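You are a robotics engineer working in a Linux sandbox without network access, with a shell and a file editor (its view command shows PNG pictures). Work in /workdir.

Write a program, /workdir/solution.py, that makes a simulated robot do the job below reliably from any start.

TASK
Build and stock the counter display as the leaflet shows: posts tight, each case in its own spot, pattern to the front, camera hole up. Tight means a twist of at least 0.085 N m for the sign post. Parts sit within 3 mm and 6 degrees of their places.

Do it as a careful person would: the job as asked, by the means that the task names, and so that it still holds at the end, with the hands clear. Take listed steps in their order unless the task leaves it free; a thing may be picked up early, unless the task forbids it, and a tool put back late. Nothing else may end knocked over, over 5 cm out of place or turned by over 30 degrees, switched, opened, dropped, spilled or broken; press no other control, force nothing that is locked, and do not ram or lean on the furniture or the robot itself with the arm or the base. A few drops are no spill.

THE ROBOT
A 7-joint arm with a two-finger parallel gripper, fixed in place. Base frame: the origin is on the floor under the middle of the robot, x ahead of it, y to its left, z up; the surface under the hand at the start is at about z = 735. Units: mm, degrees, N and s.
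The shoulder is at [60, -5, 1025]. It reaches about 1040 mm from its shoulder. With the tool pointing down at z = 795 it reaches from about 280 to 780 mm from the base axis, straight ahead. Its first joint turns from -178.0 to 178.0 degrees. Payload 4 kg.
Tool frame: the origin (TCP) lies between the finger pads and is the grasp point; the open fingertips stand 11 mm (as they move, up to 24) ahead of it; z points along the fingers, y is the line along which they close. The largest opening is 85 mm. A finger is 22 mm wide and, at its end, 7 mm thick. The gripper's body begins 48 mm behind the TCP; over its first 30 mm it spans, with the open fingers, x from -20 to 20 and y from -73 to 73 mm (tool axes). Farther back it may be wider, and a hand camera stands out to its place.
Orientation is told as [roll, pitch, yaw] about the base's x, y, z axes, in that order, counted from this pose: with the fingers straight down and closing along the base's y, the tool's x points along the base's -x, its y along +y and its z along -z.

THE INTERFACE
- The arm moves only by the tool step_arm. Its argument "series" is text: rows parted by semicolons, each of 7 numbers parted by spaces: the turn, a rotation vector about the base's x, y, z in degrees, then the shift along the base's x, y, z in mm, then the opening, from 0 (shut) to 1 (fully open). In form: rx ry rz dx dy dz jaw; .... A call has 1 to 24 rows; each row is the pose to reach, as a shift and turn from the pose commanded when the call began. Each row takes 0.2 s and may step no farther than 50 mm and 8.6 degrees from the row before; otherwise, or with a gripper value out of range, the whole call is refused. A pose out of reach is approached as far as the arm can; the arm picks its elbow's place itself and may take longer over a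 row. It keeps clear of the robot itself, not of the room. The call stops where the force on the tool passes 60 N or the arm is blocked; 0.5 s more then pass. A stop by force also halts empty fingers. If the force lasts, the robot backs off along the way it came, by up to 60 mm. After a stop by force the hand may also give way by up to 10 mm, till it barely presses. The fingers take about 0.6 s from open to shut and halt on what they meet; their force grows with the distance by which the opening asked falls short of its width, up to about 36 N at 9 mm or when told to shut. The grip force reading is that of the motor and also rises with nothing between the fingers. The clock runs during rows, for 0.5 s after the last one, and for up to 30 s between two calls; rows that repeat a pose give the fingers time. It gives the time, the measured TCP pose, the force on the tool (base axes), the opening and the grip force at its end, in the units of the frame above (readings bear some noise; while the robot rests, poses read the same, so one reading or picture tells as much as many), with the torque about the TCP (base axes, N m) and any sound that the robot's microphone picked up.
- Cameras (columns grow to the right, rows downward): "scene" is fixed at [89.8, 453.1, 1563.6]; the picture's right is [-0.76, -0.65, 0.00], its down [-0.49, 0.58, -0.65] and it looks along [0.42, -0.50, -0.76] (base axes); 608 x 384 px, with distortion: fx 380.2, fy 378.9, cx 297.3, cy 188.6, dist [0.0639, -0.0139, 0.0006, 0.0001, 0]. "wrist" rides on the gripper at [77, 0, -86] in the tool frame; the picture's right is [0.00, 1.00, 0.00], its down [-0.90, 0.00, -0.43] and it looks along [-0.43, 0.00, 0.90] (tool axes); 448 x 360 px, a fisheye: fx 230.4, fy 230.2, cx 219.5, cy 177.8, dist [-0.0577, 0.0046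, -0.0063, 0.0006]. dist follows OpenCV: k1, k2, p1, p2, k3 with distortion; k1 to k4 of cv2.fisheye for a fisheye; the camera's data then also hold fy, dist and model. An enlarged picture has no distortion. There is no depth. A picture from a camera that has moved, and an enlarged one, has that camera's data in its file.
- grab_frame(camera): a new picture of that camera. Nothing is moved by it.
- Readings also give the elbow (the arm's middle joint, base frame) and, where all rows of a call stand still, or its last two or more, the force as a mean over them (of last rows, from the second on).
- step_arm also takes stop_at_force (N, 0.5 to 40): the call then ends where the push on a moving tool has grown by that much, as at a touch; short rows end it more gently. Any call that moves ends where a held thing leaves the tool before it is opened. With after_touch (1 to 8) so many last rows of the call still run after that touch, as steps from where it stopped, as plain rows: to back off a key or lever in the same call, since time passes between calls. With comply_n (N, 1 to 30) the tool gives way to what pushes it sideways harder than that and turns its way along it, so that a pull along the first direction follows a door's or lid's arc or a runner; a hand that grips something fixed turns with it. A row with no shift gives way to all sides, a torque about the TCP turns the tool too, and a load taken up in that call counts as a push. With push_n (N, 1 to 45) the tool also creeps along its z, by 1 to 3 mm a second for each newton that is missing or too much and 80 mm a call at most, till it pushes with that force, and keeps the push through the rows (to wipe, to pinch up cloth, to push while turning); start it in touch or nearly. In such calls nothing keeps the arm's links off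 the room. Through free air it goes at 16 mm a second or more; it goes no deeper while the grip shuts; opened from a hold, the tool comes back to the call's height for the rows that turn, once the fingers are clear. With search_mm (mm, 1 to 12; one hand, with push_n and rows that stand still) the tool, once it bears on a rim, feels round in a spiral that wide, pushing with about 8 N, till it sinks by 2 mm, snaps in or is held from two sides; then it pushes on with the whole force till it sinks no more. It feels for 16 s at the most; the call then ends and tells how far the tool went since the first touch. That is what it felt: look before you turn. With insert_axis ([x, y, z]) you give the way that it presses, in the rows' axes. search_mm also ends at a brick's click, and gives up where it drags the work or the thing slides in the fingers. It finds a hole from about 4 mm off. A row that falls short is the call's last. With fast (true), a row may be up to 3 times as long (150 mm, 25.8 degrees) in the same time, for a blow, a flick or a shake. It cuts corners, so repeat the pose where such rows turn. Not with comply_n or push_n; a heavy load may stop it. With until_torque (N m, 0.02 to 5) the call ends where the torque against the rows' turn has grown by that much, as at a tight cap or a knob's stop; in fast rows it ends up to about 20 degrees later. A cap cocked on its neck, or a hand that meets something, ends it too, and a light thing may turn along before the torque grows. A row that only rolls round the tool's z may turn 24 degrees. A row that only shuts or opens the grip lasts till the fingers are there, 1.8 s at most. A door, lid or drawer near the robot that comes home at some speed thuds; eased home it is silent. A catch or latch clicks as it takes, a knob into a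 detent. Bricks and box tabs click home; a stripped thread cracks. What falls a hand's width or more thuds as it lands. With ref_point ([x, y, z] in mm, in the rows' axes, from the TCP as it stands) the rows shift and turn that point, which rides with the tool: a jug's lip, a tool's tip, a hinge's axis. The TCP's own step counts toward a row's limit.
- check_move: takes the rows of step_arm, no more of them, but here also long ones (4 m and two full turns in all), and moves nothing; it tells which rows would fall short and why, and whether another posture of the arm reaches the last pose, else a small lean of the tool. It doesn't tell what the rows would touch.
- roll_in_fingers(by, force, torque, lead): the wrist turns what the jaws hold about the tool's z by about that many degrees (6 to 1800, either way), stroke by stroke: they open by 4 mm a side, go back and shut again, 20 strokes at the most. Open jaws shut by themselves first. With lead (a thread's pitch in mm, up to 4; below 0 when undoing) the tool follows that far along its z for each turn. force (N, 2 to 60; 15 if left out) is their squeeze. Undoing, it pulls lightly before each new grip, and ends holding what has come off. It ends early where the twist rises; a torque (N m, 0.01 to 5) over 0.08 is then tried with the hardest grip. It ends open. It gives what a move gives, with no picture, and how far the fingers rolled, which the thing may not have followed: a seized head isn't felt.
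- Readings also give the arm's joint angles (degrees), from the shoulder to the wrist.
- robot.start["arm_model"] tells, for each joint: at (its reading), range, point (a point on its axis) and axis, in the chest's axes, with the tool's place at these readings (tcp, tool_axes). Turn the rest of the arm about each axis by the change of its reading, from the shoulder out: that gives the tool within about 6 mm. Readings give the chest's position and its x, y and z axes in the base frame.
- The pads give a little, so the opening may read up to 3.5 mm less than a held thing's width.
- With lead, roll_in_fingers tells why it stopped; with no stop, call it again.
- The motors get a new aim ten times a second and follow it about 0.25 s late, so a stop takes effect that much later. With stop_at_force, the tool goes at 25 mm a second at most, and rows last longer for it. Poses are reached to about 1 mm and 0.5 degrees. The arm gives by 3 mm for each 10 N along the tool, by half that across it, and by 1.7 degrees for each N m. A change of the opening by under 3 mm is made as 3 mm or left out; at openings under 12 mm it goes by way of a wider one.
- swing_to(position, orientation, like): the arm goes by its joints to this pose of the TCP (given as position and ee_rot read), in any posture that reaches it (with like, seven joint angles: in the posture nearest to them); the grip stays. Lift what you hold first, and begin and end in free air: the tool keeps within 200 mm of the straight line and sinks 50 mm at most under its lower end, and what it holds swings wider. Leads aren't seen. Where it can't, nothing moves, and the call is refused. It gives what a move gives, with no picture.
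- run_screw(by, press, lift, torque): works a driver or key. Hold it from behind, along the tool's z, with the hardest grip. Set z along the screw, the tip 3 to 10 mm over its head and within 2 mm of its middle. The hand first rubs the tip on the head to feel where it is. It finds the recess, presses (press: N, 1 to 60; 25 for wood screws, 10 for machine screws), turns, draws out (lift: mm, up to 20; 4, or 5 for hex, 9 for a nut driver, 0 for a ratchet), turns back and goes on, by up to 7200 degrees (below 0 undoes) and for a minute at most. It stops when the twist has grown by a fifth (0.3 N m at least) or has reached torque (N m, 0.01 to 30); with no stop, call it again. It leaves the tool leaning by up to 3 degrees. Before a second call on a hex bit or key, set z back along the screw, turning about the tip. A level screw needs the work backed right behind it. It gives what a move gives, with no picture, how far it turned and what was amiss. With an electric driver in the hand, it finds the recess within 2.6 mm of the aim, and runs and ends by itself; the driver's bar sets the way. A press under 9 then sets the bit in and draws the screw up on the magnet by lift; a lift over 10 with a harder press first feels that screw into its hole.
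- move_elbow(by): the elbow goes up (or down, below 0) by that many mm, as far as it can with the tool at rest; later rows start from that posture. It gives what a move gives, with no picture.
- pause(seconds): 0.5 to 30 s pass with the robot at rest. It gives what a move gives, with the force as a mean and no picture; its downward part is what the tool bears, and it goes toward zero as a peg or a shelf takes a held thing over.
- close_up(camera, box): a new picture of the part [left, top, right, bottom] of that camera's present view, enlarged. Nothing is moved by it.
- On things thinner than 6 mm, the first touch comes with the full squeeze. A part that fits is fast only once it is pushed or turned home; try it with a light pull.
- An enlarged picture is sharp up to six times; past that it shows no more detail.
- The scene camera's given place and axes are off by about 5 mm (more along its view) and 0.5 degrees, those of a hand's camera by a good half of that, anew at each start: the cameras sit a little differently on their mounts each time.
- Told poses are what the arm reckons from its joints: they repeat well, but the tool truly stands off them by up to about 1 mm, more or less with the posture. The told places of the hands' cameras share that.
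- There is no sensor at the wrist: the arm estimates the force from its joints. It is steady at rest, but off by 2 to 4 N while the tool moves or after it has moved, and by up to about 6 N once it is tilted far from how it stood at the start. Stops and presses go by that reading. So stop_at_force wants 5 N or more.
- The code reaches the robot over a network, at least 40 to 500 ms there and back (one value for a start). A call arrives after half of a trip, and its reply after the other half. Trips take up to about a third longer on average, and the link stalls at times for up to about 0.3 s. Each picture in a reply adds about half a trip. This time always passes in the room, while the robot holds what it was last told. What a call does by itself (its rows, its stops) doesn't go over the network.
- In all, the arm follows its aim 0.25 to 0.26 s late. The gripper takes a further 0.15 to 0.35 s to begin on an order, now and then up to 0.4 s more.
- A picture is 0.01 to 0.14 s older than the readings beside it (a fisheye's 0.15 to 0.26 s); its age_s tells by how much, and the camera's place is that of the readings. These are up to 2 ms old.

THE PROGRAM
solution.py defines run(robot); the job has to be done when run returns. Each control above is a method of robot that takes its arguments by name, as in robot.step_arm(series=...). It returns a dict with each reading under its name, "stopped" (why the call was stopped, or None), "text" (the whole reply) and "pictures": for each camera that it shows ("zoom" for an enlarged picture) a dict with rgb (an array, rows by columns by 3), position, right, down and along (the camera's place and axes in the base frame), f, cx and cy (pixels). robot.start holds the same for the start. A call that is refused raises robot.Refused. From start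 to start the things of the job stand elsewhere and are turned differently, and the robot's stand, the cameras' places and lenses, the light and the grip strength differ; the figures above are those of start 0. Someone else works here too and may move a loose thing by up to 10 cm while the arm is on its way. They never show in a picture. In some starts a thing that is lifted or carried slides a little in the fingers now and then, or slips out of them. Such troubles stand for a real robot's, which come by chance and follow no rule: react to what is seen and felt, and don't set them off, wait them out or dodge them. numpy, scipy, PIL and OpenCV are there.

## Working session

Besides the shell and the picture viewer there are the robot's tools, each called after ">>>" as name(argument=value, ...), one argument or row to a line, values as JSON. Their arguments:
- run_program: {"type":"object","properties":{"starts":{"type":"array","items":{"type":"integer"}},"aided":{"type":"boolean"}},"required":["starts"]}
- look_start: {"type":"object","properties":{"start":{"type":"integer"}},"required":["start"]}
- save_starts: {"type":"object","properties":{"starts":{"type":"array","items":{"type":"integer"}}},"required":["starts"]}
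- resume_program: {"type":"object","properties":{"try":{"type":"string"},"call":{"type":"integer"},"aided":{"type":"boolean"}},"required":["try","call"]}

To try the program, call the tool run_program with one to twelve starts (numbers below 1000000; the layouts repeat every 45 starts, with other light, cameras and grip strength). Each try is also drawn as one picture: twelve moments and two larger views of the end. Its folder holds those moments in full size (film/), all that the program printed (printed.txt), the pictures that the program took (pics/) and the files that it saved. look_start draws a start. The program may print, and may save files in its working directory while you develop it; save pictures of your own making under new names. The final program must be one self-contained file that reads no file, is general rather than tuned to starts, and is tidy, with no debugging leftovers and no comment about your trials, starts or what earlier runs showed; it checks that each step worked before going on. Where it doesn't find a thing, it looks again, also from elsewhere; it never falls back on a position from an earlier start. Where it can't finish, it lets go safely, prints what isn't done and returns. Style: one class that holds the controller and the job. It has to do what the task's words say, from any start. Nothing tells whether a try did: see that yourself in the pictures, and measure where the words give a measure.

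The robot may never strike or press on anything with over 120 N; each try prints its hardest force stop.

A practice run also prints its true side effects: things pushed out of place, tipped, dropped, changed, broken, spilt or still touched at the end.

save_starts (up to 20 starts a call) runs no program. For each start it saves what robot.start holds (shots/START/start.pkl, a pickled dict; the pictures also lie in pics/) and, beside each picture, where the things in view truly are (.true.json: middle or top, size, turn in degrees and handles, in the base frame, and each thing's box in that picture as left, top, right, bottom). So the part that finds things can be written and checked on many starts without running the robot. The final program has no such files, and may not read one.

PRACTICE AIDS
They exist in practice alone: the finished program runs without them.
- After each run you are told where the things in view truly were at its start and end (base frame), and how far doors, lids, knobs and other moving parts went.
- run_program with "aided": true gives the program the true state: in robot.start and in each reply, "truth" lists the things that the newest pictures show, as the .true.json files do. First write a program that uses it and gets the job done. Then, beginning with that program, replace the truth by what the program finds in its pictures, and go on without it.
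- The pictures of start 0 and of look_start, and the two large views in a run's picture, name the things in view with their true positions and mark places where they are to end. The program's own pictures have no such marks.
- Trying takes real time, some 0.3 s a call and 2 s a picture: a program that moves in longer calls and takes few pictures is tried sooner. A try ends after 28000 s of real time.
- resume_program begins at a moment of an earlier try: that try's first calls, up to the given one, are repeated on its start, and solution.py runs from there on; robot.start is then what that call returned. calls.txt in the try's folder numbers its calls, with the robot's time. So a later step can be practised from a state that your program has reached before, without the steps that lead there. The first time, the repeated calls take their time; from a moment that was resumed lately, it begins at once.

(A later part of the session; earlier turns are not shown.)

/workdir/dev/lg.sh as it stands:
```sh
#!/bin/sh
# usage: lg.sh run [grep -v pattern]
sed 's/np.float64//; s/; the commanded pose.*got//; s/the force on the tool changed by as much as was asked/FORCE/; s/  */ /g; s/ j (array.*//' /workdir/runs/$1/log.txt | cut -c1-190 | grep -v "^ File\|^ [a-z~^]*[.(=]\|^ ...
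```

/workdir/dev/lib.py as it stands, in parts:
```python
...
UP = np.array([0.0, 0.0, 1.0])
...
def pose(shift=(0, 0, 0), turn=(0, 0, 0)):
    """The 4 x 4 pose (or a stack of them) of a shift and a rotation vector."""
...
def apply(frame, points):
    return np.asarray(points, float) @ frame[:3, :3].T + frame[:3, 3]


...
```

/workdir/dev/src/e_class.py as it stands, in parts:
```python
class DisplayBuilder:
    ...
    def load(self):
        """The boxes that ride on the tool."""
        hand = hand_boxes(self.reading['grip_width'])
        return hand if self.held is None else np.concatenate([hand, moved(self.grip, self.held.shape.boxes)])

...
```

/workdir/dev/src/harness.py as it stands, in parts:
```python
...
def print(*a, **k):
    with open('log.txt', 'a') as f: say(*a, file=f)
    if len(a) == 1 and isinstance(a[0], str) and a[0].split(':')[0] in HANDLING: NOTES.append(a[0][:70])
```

View /workdir/tmp/m.png

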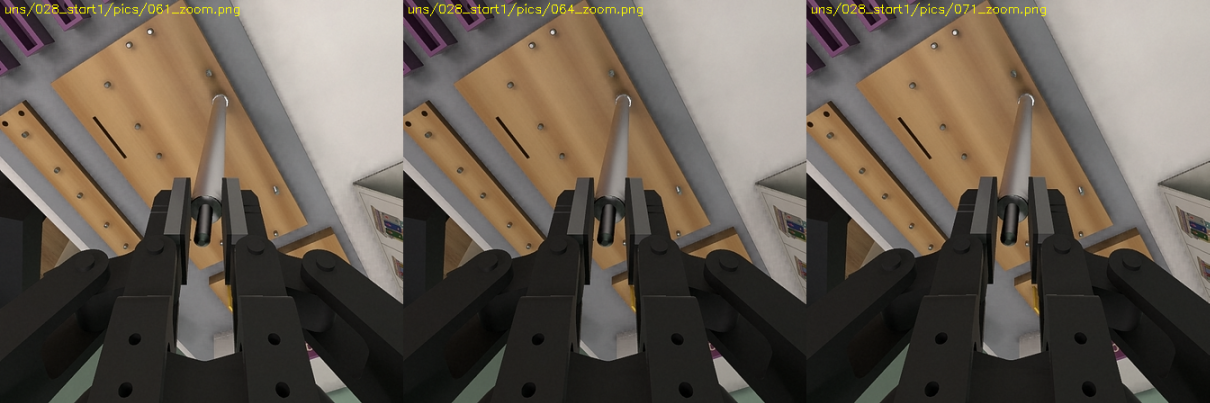

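```bash
cd /workdir/runs; for d in */; do d=${d%/}; [ -f $d/log.txt ] || continue; grep -H "left the tool\|NOTE slid" $d/log.txt | sed 's/np.float64//; s/; the commanded.*got//; s/\/log.txt//' | cut -c1-170; done; ls | tr '\n' ' '
```

```text
019_start0:   [43] step_arm stopped: stopped in row 13: the held thing left the tool; the commanded pose is now the measured one [546.6, -54.3, 1013.1] [-0.6, 0.4, 2.2]
019_start0:RuntimeError: the way was stopped: stopped in row 13: the held thing left the tool; the commanded pose is now the measured one
025_start1:  NOTE slid [ 0.3 -1.  -4.2  0.2 -0.4  0.1]
025_start1:  NOTE slid [-1.9  0.9  5.6  0.1  0.7  0. ]
025_start1:   [219] step_arm stopped: stopped in row 4: the held thing left the tool; the commanded pose is now the measured one [289.2, 634.8, 865.0] [-0.2, 0.0, -0.5]
025_start1:holder: the way was stopped: stopped in row 4: the held thing left the tool; the commanded pose is now the measured one
025_start3:  NOTE slid [-0.7 -0.6 -2.9  0.1 -1.  -0.1]
025_start4:  NOTE slid [-2.2  0.2  2.7  0.1  0.8  0.2]
026_start1:  NOTE slid [-1.3  0.7  5.5  0.3  1.4 -0. ]
026_start1:  NOTE slid [-2.1  0.5  4.1 -0.2  0.  -0.1]
026_start1:  NOTE slid [-1.5  0.7  6.3  0.2  1.7  0. ]
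026_start2:  NOTE slid [ 0.1  0.  -4.  -0.2  0.  -0. ]
026_start2:   [168] step_arm stopped: stopped in row 10: the held thing left the tool; the commanded pose is now the measured one [330.7, 263.5, 793.3] [-0.3, 1.2, 0.7]
026_start2:shelf: a move was stopped: stopped in row 10: the held thing left the tool; the commanded pose is now the measured one
026_start2:   [218] step_arm stopped: stopped in row 6: the held thing left the tool; the commanded pose is now the measured one [377.0, 240.3, 807.3] [2.0, -1.3, -0.5]
026_start2:shelf: the way was stopped: stopped in row 6: the held thing left the tool; the commanded pose is now the measured one
026_start2:  NOTE slid [-4.9  0.2 -3.4 -0.   1.4  0.7]
026_start2:  NOTE slid [-1.2 -0.1 -4.2  0.6 -3.2  0.1]
026_start3:  NOTE slid [-2.2  0.6  5.5  0.2  1.8 -0. ]
026_start3:  NOTE slid [-1.   0.7  4.2  0.4  2.6 -0.1]
026_start3:  NOTE slid [-0.9  0.8  3.9  0.2  2.4  0.2]
026_start3:  NOTE slid [-0.2  0.2  3.6  0.  -0.  -0.6]
026_start4:  NOTE slid [-3.   0.4  3.8  0.1  1.2 -0.1]
026_start4:  NOTE slid [-0.1  0.1 -5.1  0.1  0.   0.1]
027_start3:  NOTE slid [  3.9   0.3 -20.1  -2.8 -25.8  -1.4]
028_start2:  NOTE slid [ 0.3  0.1 -8.4 -0.   0.  -0.1]
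028_start4:   [385] step_arm stopped: stopped in row 7: the held thing left the tool; the commanded pose is now the measured one [287.3, 496.8, 799.3] [2.8, 0.4, -2.4]
028_start4:holder: a move was stopped: stopped in row 7: the held thing left the tool; the commanded pose is now the measured one
028_start4:   [409] step_arm stopped: stopped in row 9: the held thing left the tool; the commanded pose is now the measured one [286.8, 497.0, 808.0] [2.7, -0.8, -1.6]
028_start4:holder: a move was stopped: stopped in row 9: the held thing left the tool; the commanded pose is now the measured one
002_start1 003_start9 004_start9 005_start0 006_start1 007_start0 008_start11 008_start15 008_start4 009_start14 009_start17 009_start4 009_start7 009_start9 010_start0 010_start14 010_start9 011_start0 012_start0 013_start0 014_start0 015_start0 016_start0 017_start0 018_start0 019_start0 020_start0 021_start14 022_start14 023_start1 023_start14 024_start1 025_start1 025_start2 025_start3 025_start4 026_start1 026_start2 026_start3 026_start4 027_start2 027_start3 028_start1 028_start2 028_start3 028_start4 
```

```bash
cd /workdir/dev; cat /workdir/runs/028_start2/printed.txt | cut -c1-400; ./lg.sh 028_start2 | grep "^True"; grep "^True" /workdir/runs/028_start2/log.txt; ./lg.sh 028_start2 | awk '/=== step 10/,/=== step 11/' | grep -v "fit#" | head -30; ./lg.sh 027_start3 | grep -B12 -A6 "NOTE slid" | cut -c1-150
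```

```text
10 holder [390] caught 28 holder: the fingers met something [408] caught 25 holder: the fingers met something [444] caught 29 holder: the fingers met something [463] caught 28 holder: the fingers met something
11 sign [488] slid [ 0.3  0.1 -8.4 -0.   0.  -0.1]
19 card [761] caught 7 [774] caught 7 [785] caught 6 [796] caught 7 [806] caught 7 [819] caught 7 [830] caught 7 [844] caught 7 card: the part did not go in [856] caught 7 [866] caught 7
not done: [10, 17]
True 30 pli(0,0,0|0.94) tra(294,10,-1|0.91) pos(214,70,-2|0.91) pos(274,70,-2|0.91) sig(354,10,-2|0.91) car(239,-64,-11|0.91) car(239,-14,-12|0.91) ris(190,-162,-18|0.92) ris(330,-178,-17|0.
True 30 pli(0,0,0|0.94) tra(294,10,-1|0.91) pos(214,70,-2|0.91) pos(274,70,-2|0.91) sig(354,10,-2|0.91) car(239,-64,-11|0.91) car(239,-14,-12|0.91) ris(190,-162,-18|0.92) ris(330,-178,-17|0.90) she(0,-154,-17|0.97) hol(-238,-119,-22|1.00) hol(-240,-169,-17|1.00) rac(-375,-45,4|0.92) caso(-376,-170,-12|0.92) casw(-375,-120,-11|0.92) casg(-375,-70,-10|0.92) cast(-375,-20,-9|0.92) casy(-375,29,-8|0.92) casb(-375,79,-7|0.92) hol(-238,-69,-21|1.00) hol(-240,-19,-18|0.93) hol(-259,132,-19|0.97) hol(15,234,-19|0.99)
=== step 10 holder purple
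 take holder purple hold [ 29.84 -0. 39.1 0. 14. 180. ] cost 447.7 tool [592.86 548.44 773.81 -8.63 -11.02 -38.07]
 NOTE caught 28
 sank, left 27.6 F [2.1, -0.3, 0.4]
holder: the fingers met something
 take holder purple hold [ 29.84 -0. 39.1 0. 14. 180. ] cost 446.0 tool [592.16 548.52 774.79 -8.59 -11.05 -37.87]
 NOTE caught 25
 sank, left 25.3 F [-0.3, -0.5, -0.2]
holder: the fingers met something
 take holder purple hold [ 29.84 -0. 39.1 0. 14. 180. ] cost 446.5 tool [592.39 548.35 773.91 -8.63 -11.02 -38.05]
 NOTE caught 29
 sank, left 29.5 F [1.3, 0.5, 0.1]
holder: the fingers met something
 take holder purple hold [ 29.84 -0. 39.1 0. 14. 180. ] cost 447.3 tool [592.71 548.48 773.71 -8.62 -11.03 -38.03]
 NOTE caught 28
 sank, left 28.5 F [0.3, 1.6, -0.6]
holder: the fingers met something
=== step 11 sign purple
 [277] fit#195 case 0.69 d=[-0.03 -0.26 -1.21 0.62 -1.37 0.03] -> [ 454.3 -165.57 791.43 1.62 0.77 -90.69]
 [277] fit#196 case 0.68 d=[ -7.09 0.14 13.91 -2.39 -33.54 -1.7 ] -> [446.08 -95.18 815.01 24.06 28.77 -87.62]
 [277] fit#197 plinth+ 0.96 d=[-0.27 0.01 0.25 -0. 0.01 -0. ] -> [ 483.28 -169.5 758.25 0. 0. -90.45]
 [277] fit#198 holder 0.96 d=[-0.03 -0. 0. -0. -0. -0.06] -> [ 453.12 -168.79 758.36 0. 0. -90.62]
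 [281] step_arm stopped: stopped in row 5: FORCE [450.9, -201.0, 924.8] [2.4, 0.0, 1.9]
 NOTE caught 11
 sank, left 10.7 F [2.4, 0.0, 1.9]
 [286] fit#199 case 0.66 d=[ 0.04 -0.14 -0.65 0.27 -0. 0.14] -> [ 453.65 -168.04 792.56 7.31 -1.2 -90.19]
 [286] fit#200 case 0.72 d=[ 0.62 -0.09 -1.34 0.26 0.49 0.16] -> [ 453.63 -169.78 792.79 6.92 -1.59 -90.21]
 [286] fit#201 case 0.84 d=[ -8.63 0.17 18.9 -2.84 -25.79 -1.4 ] -> [ 443.61 -106.72 803.51 24.44 21.85 -86.68]
 [286] fit#202 plinth+ 0.95 d=[-0.17 0.45 0.53 0. 0.01 0.02] -> [ 483.73 -169.32 758.54 0.01 0.01 -90.43]
 [286] fit#203 holder 0.95 d=[-0.04 0.01 0. -0. -0. 0.11] -> [ 453.57 -168.59 758.64 0.01 0. -90.49]
 NOTE slid [ 3.9 0.3 -20.1 -2.8 -25.8 -1.4]
 [291] fit#204 case 0.58 d=[-0.67 0.07 -4.29 0.03 -0.01 -0.24] -> [ 451.92 -166.59 795.77 6.77 -0.85 -89.99]
 [291] fit#205 case 0.58 d=[ 0.35 0.02 4.97 -0.18 1.03 0.25] -> [ 452.83 -172.58 786.39 5.93 -1.61 -90.57]
 [291] fit#206 case 0.59 d=[ 3.3 0.12 5.96 0.06 -2.81 -0.68] -> [ 451.74 -166.14 789.13 8.85 1.45 -89.42]
```

View /workdir/runs/028_start2/film.png

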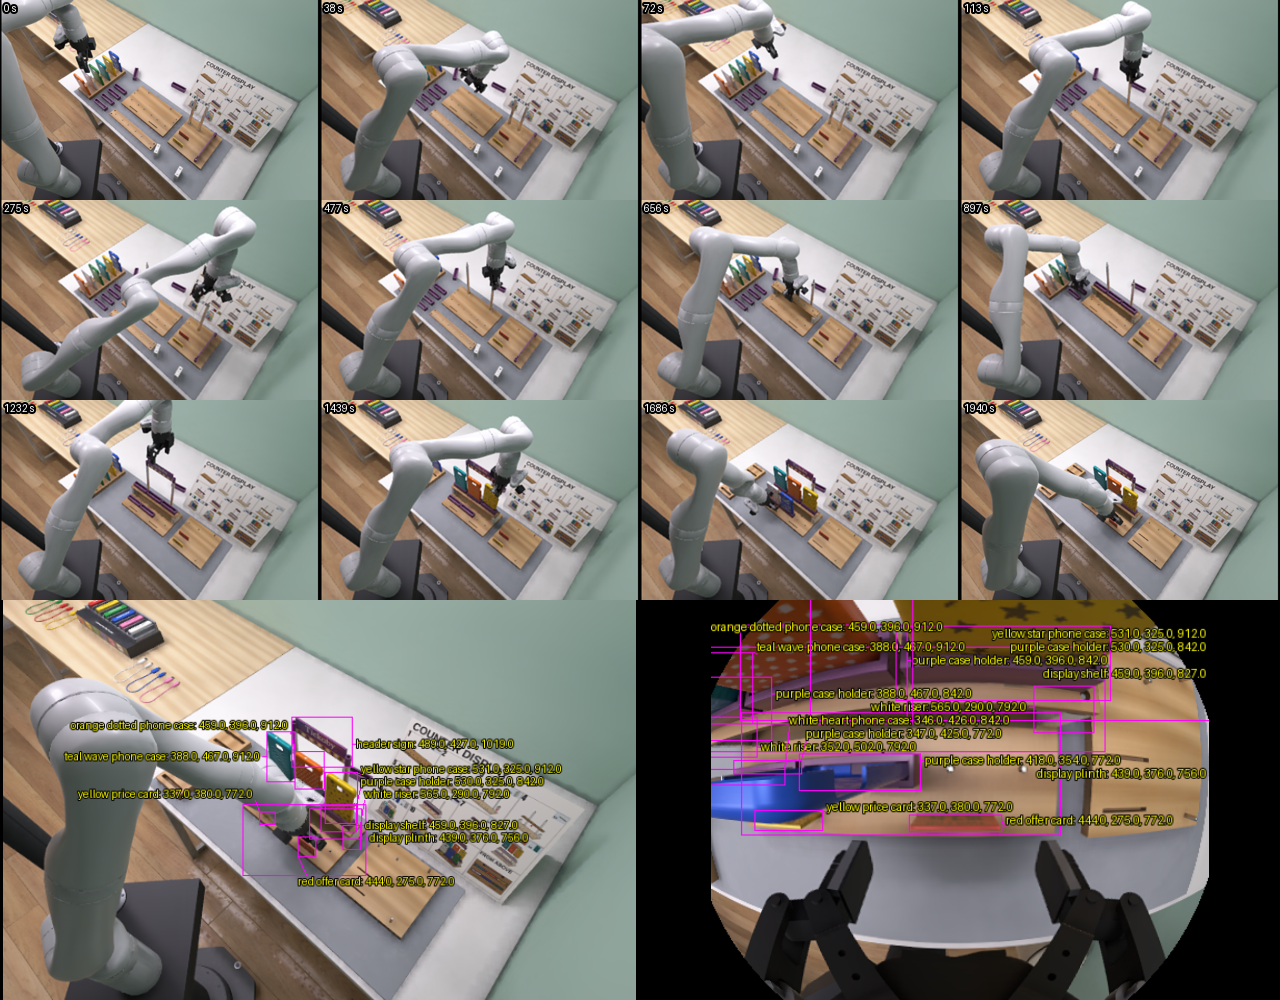

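```bash
cd /workdir; ls shots | tr '\n' ' '; ls shots/2 shots/2/pics; python - <<'E'
import json
d=json.load(open('/workdir/shots/2/pics/000_scene.true.json'))
print(type(d)); 
for t in (d if isinstance(d,list) else d['things'])[:30]: print(t)
E
ls dev/*.py; head -50 dev/t3.py
```

```text
0 1 10 11 12 13 14 15 16 17 18 19 2 3 4 5 6 7 8 9 shots/2:
pics
start.pkl

shots/2/pics:
000_scene.json
000_scene.png
000_scene.true.json
000_wrist.json
000_wrist.png
000_wrist.true.json
<class 'dict'>
{'name': 'display plinth', 'centre': [438.0, 375.0, 756.0], 'size': [320.0, 170.0, 30.0], 'yaw': -45.0, 'tilt': 0, 'foot_top_z': [741.0, 771.0], 'box': [230, 164, 348, 265]}
{'name': 'white riser', 'centre': [457.0, 125.0, 774.0], 'size': [18.0, 46.0, 67.0], 'yaw': -25.0, 'tilt': 0, 'foot_top_z': [741.0, 808.0], 'box': [292, 275, 305, 302]}
{'name': 'white riser', 'centre': [547.0, 16.0, 774.0], 'size': [18.0, 46.0, 67.0], 'yaw': -38.0, 'tilt': 0, 'foot_top_z': [741.0, 808.0], 'box': [330, 318, 349, 346]}
{'name': 'display shelf', 'centre': [329.0, 265.0, 749.0], 'size': [320.0, 46.0, 17.0], 'yaw': -45.0, 'tilt': 0, 'foot_top_z': [741.0, 758.0], 'box': [206, 208, 298, 290]}
{'name': 'header sign', 'centre': [697.0, 131.0, 782.0], 'size': [185.0, 15.0, 50.0], 'yaw': 45.0, 'tilt': 0, 'foot_top_z': [757.0, 807.0], 'box': [369, 254, 415, 312]}
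{'name': 'yellow price card', 'centre': [562.0, 159.0, 770.0], 'size': [60.0, 3.0, 46.0], 'yaw': -45.0, 'tilt': 0, 'foot_top_z': [747.0, 793.0], 'box': [329, 263, 349, 284]}
{'name': 'red offer card', 'centre': [598.0, 194.0, 770.0], 'size': [60.0, 3.0, 46.0], 'yaw': -45.0, 'tilt': 0, 'foot_top_z': [747.0, 793.0], 'box': [340, 250, 361, 271]}
{'name': 'purple case holder', 'centre': [148.0, 424.0, 754.0], 'size': [95.0, 24.0, 26.0], 'yaw': -45.0, 'tilt': 0, 'foot_top_z': [741.0, 767.0], 'box': [177, 188, 205, 214]}
{'name': 'teal wave phone case', 'centre': [158.0, 624.0, 822.0], 'size': [86.0, 149.0, 12.0], 'yaw': -45.0, 'tilt': 92, 'foot_top_z': [747.0, 896.0], 'box': [180, 114, 210, 155]}
{'name': 'purple case holder', 'centre': [184.0, 460.0, 754.0], 'size': [95.0, 24.0, 26.0], 'yaw': -45.0, 'tilt': 0, 'foot_top_z': [741.0, 767.0], 'box': [190, 178, 218, 204]}
{'name': 'orange dotted phone case', 'centre': [51.0, 518.0, 822.0], 'size': [86.0, 149.0, 12.0], 'yaw': -45.0, 'tilt': 92, 'foot_top_z': [747.0, 896.0], 'box': [138, 140, 172, 184]}
{'name': 'purple case holder', 'centre': [219.0, 495.0, 754.0], 'size': [95.0, 24.0, 26.0], 'yaw': -45.0, 'tilt': 0, 'foot_top_z': [741.0, 767.0], 'box': [202, 168, 230, 193]}
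{'name': 'yellow star phone case', 'centre': [193.0, 660.0, 822.0], 'size': [86.0, 149.0, 12.0], 'yaw': -45.0, 'tilt': 92, 'foot_top_z': [747.0, 896.0], 'box': [193, 105, 221, 147]}
{'name': 'purple case holder', 'centre': [255.0, 530.0, 754.0], 'size': [95.0, 24.0, 26.0], 'yaw': -45.0, 'tilt': 0, 'foot_top_z': [741.0, 767.0], 'box': [214, 159, 241, 184]}
{'name': 'white heart phone case', 'centre': [87.0, 553.0, 822.0], 'size': [86.0, 149.0, 12.0], 'yaw': -45.0, 'tilt': 92, 'foot_top_z': [747.0, 896.0], 'box': [153, 132, 185, 174]}
{'name': 'purple case holder', 'centre': [349.0, 652.0, 753.0], 'size': [95.0, 24.0, 26.0], 'yaw': -99.0, 'tilt': 7, 'foot_top_z': [735.0, 771.0], 'box': [252, 130, 263, 155]}
dev/ef.py
dev/ex.py
dev/kin.py
dev/lib.py
dev/m1.py
dev/m2.py
dev/m3.py
dev/m4.py
dev/m5.py
dev/off.py
dev/p1.py
dev/p2.py
dev/p3.py
dev/p4.py
dev/p5.py
dev/p6.py
dev/p7.py
dev/p8.py
dev/sub.py
dev/t1.py
dev/t2.py
dev/t3.py
dev/t4.py
dev/t5.py
dev/t6.py
dev/tools.py
from off import *
import time
quiet()
b = last_state('025_start4')
step = b.steps[16]; part = b.held
pl = b.best_placing(step, part, inv(b.grip), b.width)
goal = raised(b.seat(step) @ pl[1].enter @ inv(b.grip), 12)
t=time.time(); w=b.best_route(b.here(), b.unwound(goal)); print(w.round(), time.time()-t)
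for run in ('025_start1','025_start3'):
  for f in sorted(glob.glob(f'../runs/{run}/st/*.pkl'), key=lambda f:int(os.path.basename(f)[:-4]))[:-1:2]:
    b = load(f)
    step = next((s for s in b.steps if s.part is None and b.candidates(s) and all(o.part for o in s.on)), None)
    if step is None or b.held is not None: continue
    part = b.candidates(step)[0]; plan = b.best_grip(step, part)
    above = b.clear_above(plan.tool @ pose(-(HANDLING[part.kind].depth + 55) * UP))
    t=time.time(); w=b.best_route(b.here(), b.unwound(above)); t1=time.time()-t
    b.held=part; b.grip=inv(plan.hold); b.reading=dict(b.reading, grip_width=plan.width)
    pl = b.best_placing(step, part, plan.hold, plan.width)[1]
    t=time.time(); w2=b.best_route(b.unwound(raised(plan.tool,30)), b.unwound(raised(b.seat(step)@pl.enter@plan.hold,12)))
    print(step.kind, None if w is None else w[:,2].round(), '%.1f'%t1, None if w2 is None else w2[:,2].round(), '%.1f'%(time.time()-t))
```

```bash
cd /workdir/dev; cat > t7.py <<'E'
from off import *
for s in range(20):
    things={}
    for cam in ('scene','wrist'):
        d=json.load(open(f'/workdir/shots/{s}/pics/000_{cam}.true.json'))
        for t in d['things']: things[(t['name'],tuple(t['centre']))]=t
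    st=pickle.load(open(f'/workdir/shots/{s}/start.pkl','rb'))
    pts=np.array(st['arm_model']['point']); sh=st['chest position']+np.r_[pts[0,:2],pts[1,2]]@st['chest axes']
    pl=[t for t in things.values() if 'plinth' in t['name']]
    if not pl: print(s,'no plinth'); continue
    P=inv(pose(pl[0]['centre'],pl[0]['yaw']*UP))
    out=[]
    for t in things.values():
        if any(k in t['name'] for k in ('holder','riser','shelf')):
            p=apply(P,t['centre']); r=norm((t['centre']-sh)[:2])
            rel=(t['yaw']-np.degrees(np.arctan2(*(t['centre']-sh)[1::-1]))+90)%180-90
            if not (abs(p[0]+240)<8 and 'holder' in t['name']) and not('shelf' in t['name'] and abs(p[0])<15): out.append('%s(%d,%d r%d a%d%s)'%(t['name'].split()[-1][:3],p[0],p[1],r,rel,' t%d'%t['tilt'] if t['tilt'] else ''))
    print(s,'sh',apply(P,sh)[:2].round(),'r%d'%norm((pl[0]['centre']-sh)[:2]),sum('holder' in t['name'] for t in things.values()),*out)
E
python t7.py
```

```text
0 sh [ -95. -415.] r425 5 ris(307,-190 r461 a73) ris(199,-205 r362 a14) hol(-222,-9 r425 a77) hol(-21,232 r650 a86)
1 sh [  48. -488.] r490 5 ris(329,-132 r452 a-58) ris(237,-200 r343 a-11) hol(-231,-166 r426 a39)
2 sh [  -2. -533.] r532 5 ris(190,-163 r416 a-42) ris(330,-176 r487 a-39) hol(-258,132 r713 a14 t7)
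3 sh [-170. -423.] r455 5 ris(228,-163 r476 a51) ris(352,-121 r603 a63) hol(-124,204 r628 a33)
4 sh [-149. -475.] r497 5 ris(296,-232 r507 a60) ris(219,-266 r423 a66) she(-29,-165 r331 a-80) hol(-268,-130 r364 a58) hol(-257,-81 r408 a62) hol(-226,65 r545 a69)
5 sh [  47. -483.] r485 5 ris(326,-179 r412 a-63) ris(276,-190 r371 a-54) hol(-118,225 r727 a88)
6 sh [ -37. -544.] r545 5 ris(356,-154 r554 a-37) ris(263,-161 r486 a-16) hol(7,152 r697 a-1 t5)
7 sh [-145. -415.] r439 5 ris(303,-202 r497 a88) ris(239,-189 r446 a68) hol(-118,215 r630 a64)
8 sh [  48. -532.] r534 5 ris(243,-173 r408 a46) ris(294,-129 r472 a-72) hol(-179,193 r760 a42)
9 sh [  45. -423.] r425 5 ris(297,-205 r333 a48) ris(317,-158 r380 a-38)
10 sh [ -53. -532.] r535 5 ris(317,-139 r540 a6) ris(242,-122 r505 a-1) hol(-262,-6 r566 a32) hol(-39,200 r733 a-6)
11 sh [   5. -365.] r364 5 ris(209,-187 r271 a74) ris(275,-158 r341 a-14) hol(-267,72 r514 a-54)
12 sh [  98. -482.] r491 5 ris(123,-213 r269 a-9) ris(349,-181 r392 a67) hol(-264,66 r657 a-69)
13 sh [ -95. -415.] r425 5 ris(236,-195 r398 a53) ris(382,-135 r554 a35) hol(-33,159 r577 a74)
14 sh [ -99. -494.] r504 5 ris(311,-166 r526 a-19) ris(253,-191 r465 a-65) hol(-63,196 r691 a-61)
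15 sh [-145. -365.] r392 5 ris(239,-130 r451 a62) ris(368,-146 r557 a21) hol(-257,80 r458 a4)
16 sh [ -45. -491.] r493 5 ris(350,-139 r528 a74) ris(294,-167 r469 a-28) hol(-227,-185 r356 a48) hol(-227,-70 r458 a55) hol(-180,166 r671 a-35 t4)
17 sh [ -95. -415.] r425 5 ris(268,-203 r421 a65) ris(267,-124 r465 a35) she(28,-148 r294 a-72) hol(-196,207 r630 a4)
18 sh [   1. -540.] r540 5 ris(235,-198 r413 a-57) ris(299,-146 r493 a-32) hol(-24,205 r746 a9)
19 sh [  -3. -482.] r482 5 ris(234,-140 r416 a12) ris(350,-188 r459 a9) hol(-41,199 r682 a-14)
```

```bash
cd /workdir; python - <<'E'
import json,collections
for s in (2,9,14):
  for cam in ('scene','wrist'):
    d=json.load(open(f'/workdir/shots/{s}/pics/000_{cam}.true.json'))
    print(s,cam,d.keys(),len(d['things']),[ (t['name'],t['centre'][:2]) for t in d['things'][16:]])
E
```

```text
2 scene dict_keys(['time_s', 'things']) 16 []
2 wrist dict_keys(['time_s', 'things']) 16 []
9 scene dict_keys(['time_s', 'things']) 16 []
9 wrist dict_keys(['time_s', 'things']) 16 []
14 scene dict_keys(['time_s', 'things']) 16 []
14 wrist dict_keys(['time_s', 'things']) 16 []
```

```bash
cd /workdir/dev; grep -n "'post': handling" /workdir/runs/019_start0/solution.py; ./lg.sh 019_start0 | tail -14 | cut -c1-200; sed -n 38,44p /workdir/runs/019_start0/calls.txt | cut -c1-200; for r in 025_start1:219 026_start2:168 026_start2:218 028_start4:385 028_start4:409; do d=${r%:*}; n=${r#*:}; echo $r; sed -n "$((n-2)),${n}p" /workdir/runs/$d/moves.txt 2>/dev/null| cut -c1-170 ; done; for d in /workdir/runs/02[0-8]*; do echo -n "$(basename $d) "; grep "^  take " $d/log.txt | awk '{print $2}' | sort | uniq -c | tr -s ' \n' ' '; echo; done
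```

```text
425:    'post': handling(30, 14, turns=range(0, 360, 15), yaws=range(0, 360, 30)),
=== step 0 post None
 [33] fit#99 tray+ 0.86 d=[ 0.83 -0.55 -0. 0. 0. -0.01] -> [ 486.24 -390.48 757.07 0. 0. -89.93]
 [34] fit#100 post 0.88 d=[-0.06 -1.37 -0.04 -0.09 0.1 0. ] -> [ 544.77 -310.35 757.03 0.01 0.15 -89.93]
 take post None hold [ 0. 0. 228.99 0. -0. -150. ] cost 0.6 tool [ 545.13 -310.76 986.02 0.1 0.09 120.07]
 sank, left 0.3 F [-0.7, 0.3, 1.0]
 taken width 14.0 force [1.1, 0.4, -0.1] [-28.4, 38.5, 9.8, 56.9, -6.3, 85.0, -23.7]
 [43] step_arm stopped: stopped in row 13: the held thing left the tool; the commanded pose is now the measured one [546.6, -54.3, 1013.1] [-0.6, 0.4, 2.2]
 placing = self.line_up(step)
 p = super().line_up(step)
 raise RuntimeError(f'the way was stopped: {stop}')
RuntimeError: the way was stopped: stopped in row 13: the held thing left the tool; the commanded pose is now the measured one
38 88.9 s step_arm
39 92.4 s step_arm
40 94.0 s step_arm
41 97.3 s step_arm
42 102.5 s step_arm
43 105.7 s step_arm
025_start1:219
217 step_arm 685.2 [288.8, 634.7, 779.0] [-0.2, 7.1, -102.4] [0.7, 0.9, 0.7] 24.0 [67.3, 59.7, -5.1, 59.4, 4.0, 54.1, 5.8] 0.000 0.000 0.000 0.000 0.000 0.000 0.135 2
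218 step_arm 688.5 [289.1, 635.2, 809.2] [-0.2, 7.1, -102.4] [0.1, 0.8, -1.6] 24.0 [67.3, 57.5, -5.3, 58.1, 4.0, 57.5, 5.8] 0.000 0.000 -0.000 0.000 0.000 30.000 0.135 13
219 step_arm 690.5 [289.2, 634.8, 865.0] [-0.2, 7.2, -102.4] [-0.2, 0.0, -0.5] 11.5 [67.2, 54.0, -5.7, 54.9, 3.9, 64.2, 5.8] 0.000 0.000 -0.000 0.000 0.000 90.000 0.135 8
026_start2:168
166 step_arm 620.0 [330.4, 264.1, 764.8] [-0.3, 6.0, -45.1] [-1.0, 0.1, -0.2] 58.9 [22.3, 40.2, -24.0, 118.3, 21.2, 26.4, 74.5] 0.000 0.000 0.000 -0.302 0.150 -14.804 0.6
167 step_arm 621.5 [330.4, 264.2, 764.9] [-0.3, 6.0, -44.6] [0.2, 0.2, -0.1] 46.0 [22.2, 40.2, -24.1, 118.3, 21.4, 26.5, 74.9] 0.000 0.000 0.000 0.000 0.000 0.000 0.400 2
168 step_arm 624.1 [330.7, 263.5, 793.3] [-0.3, 5.9, -44.6] [-0.3, 1.2, 0.7] 34.0 [19.9, 36.8, -27.1, 117.4, 19.5, 31.1, 76.2] -0.000 0.000 -0.000 0.000 0.000 30.000 0.40
026_start2:218
216 step_arm 727.2 [382.7, 230.0, 764.9] [0.5, 6.1, -43.5] [-0.1, -1.4, 1.8] 46.0 [19.2, 40.0, -16.3, 114.7, 9.3, 27.9, 96.3] 0.000 0.000 0.000 0.000 0.000 0.000 0.400 2
217 step_arm 730.6 [383.0, 230.5, 794.9] [0.5, 6.1, -43.5] [0.4, -0.4, -1.2] 46.0 [18.6, 36.1, -17.0, 113.7, 7.1, 32.6, 97.8] -0.000 0.000 0.000 0.000 0.000 30.000 0.400 
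218 step_arm 732.4 [377.0, 240.3, 807.3] [-1.1, 5.1, -60.6] [2.0, -1.3, -0.5] 34.4 [24.3, 33.7, -12.0, 113.5, 2.6, 34.1, 82.9] -6.592 0.420 -90.552 -36.093 53.966 66.680 
028_start4:385
383 step_arm 930.6 [287.3, 496.7, 779.3] [0.0, 7.1, 135.1] [1.0, -0.1, -0.2] 37.2 [68.2, 50.4, -1.4, 80.7, 9.6, 52.1, -120.1] 0.000 0.000 0.000 0.001 0.315 -19.025 0.435 
384 step_arm 932.2 [287.4, 496.6, 779.5] [0.0, 7.1, 135.1] [1.3, -0.2, -0.2] 24.0 [68.2, 50.4, -1.4, 80.7, 9.6, 52.1, -120.1] 0.000 0.000 0.000 0.000 0.000 0.000 0.141 2
385 step_arm 934.0 [287.3, 496.8, 799.3] [0.0, 7.1, 135.1] [2.8, 0.4, -2.4] 12.4 [68.2, 48.6, -1.4, 80.1, 9.3, 54.5, -119.7] 0.000 0.000 0.000 0.000 0.000 30.000 0.141 13
028_start4:409
407 step_arm 975.5 [286.6, 496.6, 780.4] [-0.1, 7.0, 133.5] [2.8, 0.3, -0.3] 37.6 [70.8, 50.2, 3.3, 80.9, 4.8, 51.9, -118.2] 0.000 0.000 0.000 0.280 -0.184 -18.613 0.435 
408 step_arm 977.0 [286.6, 496.5, 780.5] [-0.1, 7.0, 133.5] [2.6, 0.0, -0.9] 24.0 [70.8, 50.1, 3.3, 80.9, 4.8, 51.9, -118.2] 0.000 0.000 0.000 0.000 0.000 0.000 0.141 2
409 step_arm 979.2 [286.8, 497.0, 808.0] [-0.2, 6.9, 133.5] [2.7, -0.8, -1.6] 11.5 [70.8, 47.7, 3.4, 80.0, 4.7, 55.1, -117.7] 0.000 0.000 -0.000 0.000 0.000 30.000 0.141 
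020_start0 
021_start14  2 post 2 riser 1 shelf 
022_start14  1 shelf 
023_start1  6 case 6 holder 2 post 2 riser 1 shelf 1 sign 
023_start14  2 card 6 case 6 holder 2 post 2 riser 1 shelf 1 sign 
024_start1  6 case 
025_start1  2 card 5 case 8 holder 2 post 2 riser 1 shelf 1 sign 
025_start2  2 post 
025_start3  2 case 11 holder 2 post 2 riser 1 shelf 1 sign 
025_start4  5 case 6 holder 2 post 2 riser 1 shelf 1 sign 
026_start1  8 holder 2 post 2 riser 1 shelf 1 sign 
026_start2  10 case 7 holder 2 post 2 riser 4 shelf 1 sign 
026_start3  2 card 8 case 6 holder 2 post 2 riser 1 shelf 1 sign 
026_start4  6 holder 2 post 2 riser 1 shelf 1 sign 
027_start2  1 case 1 holder 
027_start3  1 case 1 holder 
028_start1  1 post 
028_start2  2 card 5 case 9 holder 2 post 2 riser 1 shelf 1 sign 
028_start3  2 card 6 case 7 holder 2 post 2 riser 1 shelf 1 sign 
028_start4  2 card 6 case 8 holder 2 post 2 riser 1 shelf 1 sign grep: /workdir/runs/020_start0/log.txt: No such file or directory
```

```bash
cd /workdir/dev; ./lg.sh 028_start2 | awk '/=== step 18/,0' | cut -c1-150 | sed -n 1,75p; ./lg.sh 028_start2 | tail -22 | cut -c1-150
```

```text
=== step 18 card yellow
 [703] fit#297 tray+ 0.96/0.93 d=[ 0.55 0.27 0.1 -0.01 -0.01 0.01] -> [654.55 173.6 756.62 0.02 -0. -44.82]
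 [704] fit#298 card 0.99/0.99 d=[-0.66 0.27 -0.04 -0.46 -0.02 0.11] -> [562.39 159.83 746.56 -0.42 0.16 -44.71]
 take card yellow hold [-0. -7.16 51.84 22. -0. 90. ] cost 5.3 tool [557.63 155.03 798.46 15.32 -15.18 45.29]
 sank, left 0.1 F [0.8, -1.1, 0.5]
 taken width 60.0 force [1.8, -0.5, -2.0] [19.3, 34.9, 13.7, 109.6, -50.0, 27.0, -100.5]
 [719] fit#299 card 0.99/0.99 d=[-0.62 0.06 -0.24 -0.1 -0.01 0.04] -> [337.34 381.8 774.87 -0.06 -0.07 -44.47]
 [720] fit#300 plinth+ 0.77/0.74 d=[ 0.31 -0.69 0.73 -0.01 -0.02 -0.15] -> [438.41 376.57 759.16 -0.01 -0.01 -44.76]
 lined up card end [0. 0. 1.5 0. 0. 0. ] grip [ 0.05 -7.48 51.93 21.93 -0.1 90.02] [37.7, 32.2, -26.1, 122.4, 72.6, 19.0, 99.9]
 [722] fit#301 card 0.97/0.98 d=[-0.25 0.17 0.36 -0.09 -0.01 -0.06] -> [337.03 381.51 763.31 -0.12 0.03 -44.89]
 [723] fit#302 plinth+ 0.75/0.73 d=[-0.2 -0.12 0.66 -0.01 -0.02 0.01] -> [438.18 376.63 759.09 -0.01 -0.02 -44.74]
 [730] step_arm stopped: stopped in row 10: FORCE [331.4, 374.9, 805.7] [1.1, 0.2, 0.9]
 sank, left 3.0 F [1.1, 0.2, 0.9]
 let go at [-75.13 -68.29 -5.5 0.28 0.37 -0.1 ] F [1.1, 0.2, 0.9]
 [735] fit#303 plinth+ 0.75/0.75 d=[ 0.23 0.04 0.59 -0. -0.01 0.03] -> [438.37 376.49 759.02 -0.01 -0.01 -44.71]
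 [736] fit#304 card 0.94/0.95 d=[-0.49 0.24 -0.07 2.59 0. -0.02] -> [337.05 381.45 748.94 2.45 -1.02 -44.72]
 inspected card [-0.49 0.24 -0.07 2.59 0. -0.02] on plinth [-75.49 -67.76 -10.07 2.59 0. -0.02]
=== step 19 card red
 [739] fit#305 tray+ 1.00/1.00 d=[-0.55 0.09 0.33 0. -0. -0.01] -> [654.22 174.05 756.95 0.02 -0.01 -44.83]
 [740] fit#306 card 1.00/1.00 d=[ 0.7 -0.65 -0.11 0.17 0.01 0. ] -> [597.63 194.14 746.83 0.18 -0.06 -44.82]
 take card red hold [ -0. -5.59 51.49 17. -0. -90. ] cost 4.4 tool [ 593.58 190.05 798.31 12.2 -12.11 -134.82]
 sank, left 0.4 F [0.8, 0.6, -0.1]
 taken width 60.0 force [0.7, 1.2, -0.7] [7.6, 40.2, -11.3, 96.3, -2.3, 28.9, 31.5]
 [750] fit#307 card 0.99/0.99 d=[-0.23 0.14 1.1 -0.05 -0. -0.12] -> [444.04 275.05 773.88 -0.16 0.19 -44.64]
 [751] fit#308 plinth+ 0.67/0.67 d=[0.56 0.53 0.14 0. 0.01 0.02] -> [439.15 376.47 758.57 0.01 0.01 -44.69]
 lined up card end [0. 0. 1.5 0. 0. 0. ] grip [ -0.12 -5.21 53.2 17.11 0.05 -90.11] [28.6, 30.4, -5.8, 117.4, -3.0, 15.8, 14.9]
 [753] fit#309 card 0.92/0.94 d=[-0.15 0.08 0.14 -0.04 -0. -0.07] -> [444.43 274.9 762.53 -0.02 -0.26 -44.47]
 [754] fit#310 plinth+ 0.70/0.69 d=[ 0.51 -0.3 0.27 -0. 0.01 0.02] -> [439.3 375.9 758.7 0. 0.01 -44.67]
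 [761] step_arm stopped: stopped in row 8: FORCE [441.3, 270.7, 810.6] [0.0, -0.1, -0.9]
 NOTE caught 7
 sank, left 7.0 F [0.0, -0.1, -0.9]
 [764] fit#311 card 0.96/0.96 d=[ 0.13 0.15 -0.19 -0.1 0. -0.09] -> [444.56 274.34 774.57 0.31 -0. -44.37]
 [765] fit#312 plinth+ 0.71/0.71 d=[-0.11 0.19 0.46 -0. 0.01 0.04] -> [439.35 376.12 758.89 0. 0.01 -44.63]
 lined up card end [0. 0. 1.5 0. 0. 0. ] grip [ -0.32 -5.18 53.15 17.12 0.2 -90.25] [27.4, 30.3, -6.8, 117.9, -2.8, 15.2, 15.2]
 [767] fit#313 card 0.97/0.97 d=[ 0.02 0.03 0.32 -0.04 -0.01 -0.07] -> [445.31 275.25 762.95 -0.11 -0.21 -44.71]
 [768] fit#314 plinth+ 0.73/0.73 d=[-0.05 0.05 0.32 -0. 0.01 0.04] -> [439.35 376.19 758.75 0. 0.01 -44.59]
 [774] step_arm stopped: stopped in row 8: FORCE [441.2, 272.0, 810.9] [0.1, 0.1, 0.9]
 NOTE caught 7
 sank, left 7.2 F [0.1, 0.1, 0.9]
 [777] fit#315 card 1.00/1.00 d=[-0.35 -0.1 -0.02 -0.01 -0. 0.14] -> [444.54 274.82 775.43 -0.37 0.25 -44.95]
 [778] fit#316 plinth+ 0.73/0.70 d=[-0.36 -0.23 0.4 -0.01 0.01 -0.07] -> [438.94 376.28 758.83 -0. 0.01 -44.66]
 lined up card end [0. 0. 1.5 0. 0. 0. ] grip [ -0.24 -4.96 53.54 17.13 0.25 -90.17] [28.3, 30.3, -6.1, 117.0, -2.5, 16.6, 14.1]
 [780] fit#317 card 0.90/0.93 d=[-0.14 -0.04 0.51 0.09 -0. -0.1 ] -> [443.81 274.62 762.26 0.41 -0.01 -44.73]
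 [781] fit#318 plinth+ 0.69/0.69 d=[ 0.21 0.28 0.38 -0.01 0.01 0.01] -> [439.29 376.33 758.8 -0. 0.02 -44.65]
 [785] step_arm stopped: stopped in row 8: FORCE [440.9, 271.7, 810.8] [1.4, 0.3, 0.9]
 NOTE caught 6
 sank, left 6.4 F [1.4, 0.3, 0.9]
 [788] fit#319 card 1.00/1.00 d=[ 0.05 -0.08 -0.53 0.06 -0.01 0.06] -> [445.03 275.33 775.19 0.43 0.06 -44.77]
 [789] fit#320 plinth+ 0.69/0.69 d=[-0.05 -0.07 0.43 -0. 0.01 0.01] -> [439.2 376.32 758.86 0. 0.01 -44.64]
 lined up card end [0. 0. 1.5 0. 0. 0. ] grip [ -0.15 -4.86 53.55 17.14 0.1 -90.24] [27.8, 30.2, -6.5, 117.7, -2.4, 15.3, 14.2]
 [791] fit#321 card 0.94/0.96 d=[-0.02 0.02 -0.01 -0.02 -0.02 -0.01] -> [444.82 275.47 762.75 -0.12 -0.15 -44.78]
 [792] fit#322 plinth+ 0.73/0.73 d=[ 0.12 -0.1 0.28 -0. 0.01 -0. ] -> [439.22 376.16 758.71 0. 0.01 -44.64]
 [796] step_arm stopped: stopped in row 7: FORCE [442.6, 272.6, 810.9] [-1.5, 1.1, -0.3]
 NOTE caught 7
 sank, left 7.2 F [-1.5, 1.1, -0.3]
 [799] fit#323 card 0.99/0.99 d=[-0.01 0.19 -0.16 -0.12 -0.01 -0.15] -> [445.18 275.03 774.5 -0.19 -0.3 -44.38]
 [800] fit#324 plinth+ 0.70/0.67 d=[ 0. 0.04 0.53 -0. 0.01 -0.05] -> [439.25 376.19 758.96 0. 0.01 -44.68]
 lined up card end [0. 0. 1.5 0. 0. 0. ] grip [ -0.33 -4.79 53.4 17.16 0.23 -90.37] [28.6, 30.3, -6.0, 117.4, -1.9, 15.7, 13.8]
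 [802] fit#325 card 0.93/0.96 d=[-0.09 0.03 0.21 -0.01 -0.01 -0.01] -> [445.36 273.6 763.05 -0.34 0.17 -44.85]
 [803] fit#326 plinth+ 0.70/0.71 d=[ 0.06 -0.02 0.3 -0. 0.01 0.01] -> [439.27 376.13 758.73 0. 0.01 -44.67]
 [806] step_arm stopped: stopped in row 8: FORCE [442.1, 270.7, 810.9] [1.5, -0.1, 0.5]
 NOTE caught 7
 sank, left 7.1 F [1.5, -0.1, 0.5]
 [809] fit#327 card 0.99/0.99 d=[ 0.07 -0.01 -0.25 0.01 -0.01 0.01] -> [444.59 275.74 774.83 -0.21 -0.3 -44.88]
 [810] fit#328 plinth+ 0.73/0.70 d=[-0.2 0.26 0.73 -0.01 0.01 0.01] -> [439.31 376.45 759.16 -0. 0.01 -44.66]
 lined up card end [0. 0. 1.5 0. 0. 0. ] grip [ -0.35 -4.76 53.37 17.18 0.24 -90.37] [29.1, 30.2, -5.6, 117.5, -1.8, 15.6, 13.0]
 [812] fit#329 card 0.91/0.93 d=[-0.1 -0.02 0.53 0.04 -0.01 -0. ] -> [443.71 275.93 763.4 0.15 0.33 -44.86]
 [813] fit#330 plinth+ 0.74/0.73 d=[-0.07 -0.37 0.26 -0. 0.01 0.04] -> [439. 376.24 758.69 0. 0.01 -44.62]
 [819] step_arm stopped: stopped in row 8: FORCE [440.2, 273.5, 810.8] [0.6, -0.2, 1.1]
 NOTE caught 7
 sank, left 6.7 F [0.6, -0.2, 1.1]
 [822] fit#331 card 1.00/1.00 d=[ 0.23 -0.11 0.45 0.02 0.01 0.12] -> [444.21 275.04 774.82 -0.14 0.41 -44.9 ]
 [823] fit#332 plinth+ 0.73/0.71 d=[-0.15 0.26 0.51 0. 0.02 -0.05] -> [439.08 376.53 758.94 0.01 0.01 -44.67]
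 lined up card end [0. 0. 1.5 0. 0. 0. ] grip [ -0.22 -5.18 54.25 17.18 0.18 -90.26] [27.7, 30.3, -6.8, 117.2, -1.8, 16.3, 13.4]
 [825] fit#333 card 0.89/0.88 d=[ 0.12 -0.06 -0.68 0.07 0.01 0.03] -> [447.13 273. 763.33 0.03 -0. -44.93]
 [852] fit#342 plinth+ 0.70/0.71 d=[-0.03 -0.42 0.4 -0. 0.01 0.08] -> [439.22 376.1 758.83 0. 0.01 -44.61]
 [856] step_arm stopped: stopped in row 7: FORCE [441.1, 271.7, 810.9] [1.1, 0.2, 1.4]
 NOTE caught 7
 sank, left 7.4 F [1.1, 0.2, 1.4]
 [859] fit#343 card 0.96/0.97 d=[-0.25 -0.04 0.22 -0.02 0. 0.06] -> [444.57 274.35 774.68 -0.15 -0.11 -44.47]
 [860] fit#344 plinth+ 0.68/0.67 d=[ 0.03 0.18 0.34 -0.01 0.01 -0.05] -> [439.37 376.21 758.76 -0. 0.01 -44.66]
 lined up card end [0. 0. 1.5 0. 0. 0. ] grip [ -0.2 -5.12 53.51 17.2 0.18 -90.23] [27.9, 30.2, -6.7, 117.6, -0.8, 15.6, 12.8]
 [862] fit#345 card 0.96/0.96 d=[-0.12 -0.05 -0.11 0.05 -0.01 -0.02] -> [445.1 274.9 763.05 -0.15 -0.06 -44.44]
 [863] fit#346 plinth+ 0.73/0.74 d=[-0.06 -0.26 0.39 -0.01 0.01 0.04] -> [439.14 376.06 758.81 -0. 0.01 -44.62]
 [866] step_arm stopped: stopped in row 8: FORCE [441.3, 271.5, 811.1] [0.8, -1.1, 0.2]
 NOTE caught 7
 sank, left 7.4 F [0.8, -1.1, 0.2]
 [869] fit#347 card 0.99/0.99 d=[-0.15 0.08 -0.17 -0.04 -0.01 -0.07] -> [445.25 274.87 774.17 -0.18 -0.12 -44.38]
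 [870] fit#348 plinth+ 0.73/0.70 d=[-0.08 0.1 0.4 -0.01 0.01 -0.02] -> [439.15 376.19 758.83 -0. 0.01 -44.64]
 lined up card end [0. 0. 1.5 0. 0. 0. ] grip [ -0.23 -4.79 53.32 17.22 0.17 -90.33] [27.9, 30.4, -6.7, 117.3, -0.7, 15.7, 12.7]
 [872] fit#349 card 0.99/0.99 d=[ 0.05 0.02 0.04 -0.07 -0.01 -0.03] -> [443.98 274.41 762.97 0.18 -0.03 -44.88]
 [873] fit#350 plinth+ 0.70/0.70 d=[ 0.08 0.02 0.49 -0.01 0.02 -0.03] -> [439.22 376.15 758.91 0. 0.02 -44.67]
 sank, left 0.1 F [0.1, -0.2, 0.4]
 let go at [ 75.12 -69.37 -8.46 -0.22 0.41 -0.19] F [0.1, -0.2, 0.4]
 [882] fit#351 plinth+ 0.73/0.73 d=[-0.42 0.05 0.61 -0.01 -0. -0.02] -> [438.96 376.48 759.04 -0.01 0. -44.7 ]
 [883] fit#352 card 0.89/0.88 d=[ 0.33 0.16 -0.04 1.51 0. -0.2 ] -> [444.78 275.27 749.01 1.42 -0.58 -44.9 ]
 inspected card [ 0.33 0.16 -0.04 1.51 0. -0.2 ] on plinth [ 75.33 -67.84 -10.04 1.51 0. -0.2 ]
```

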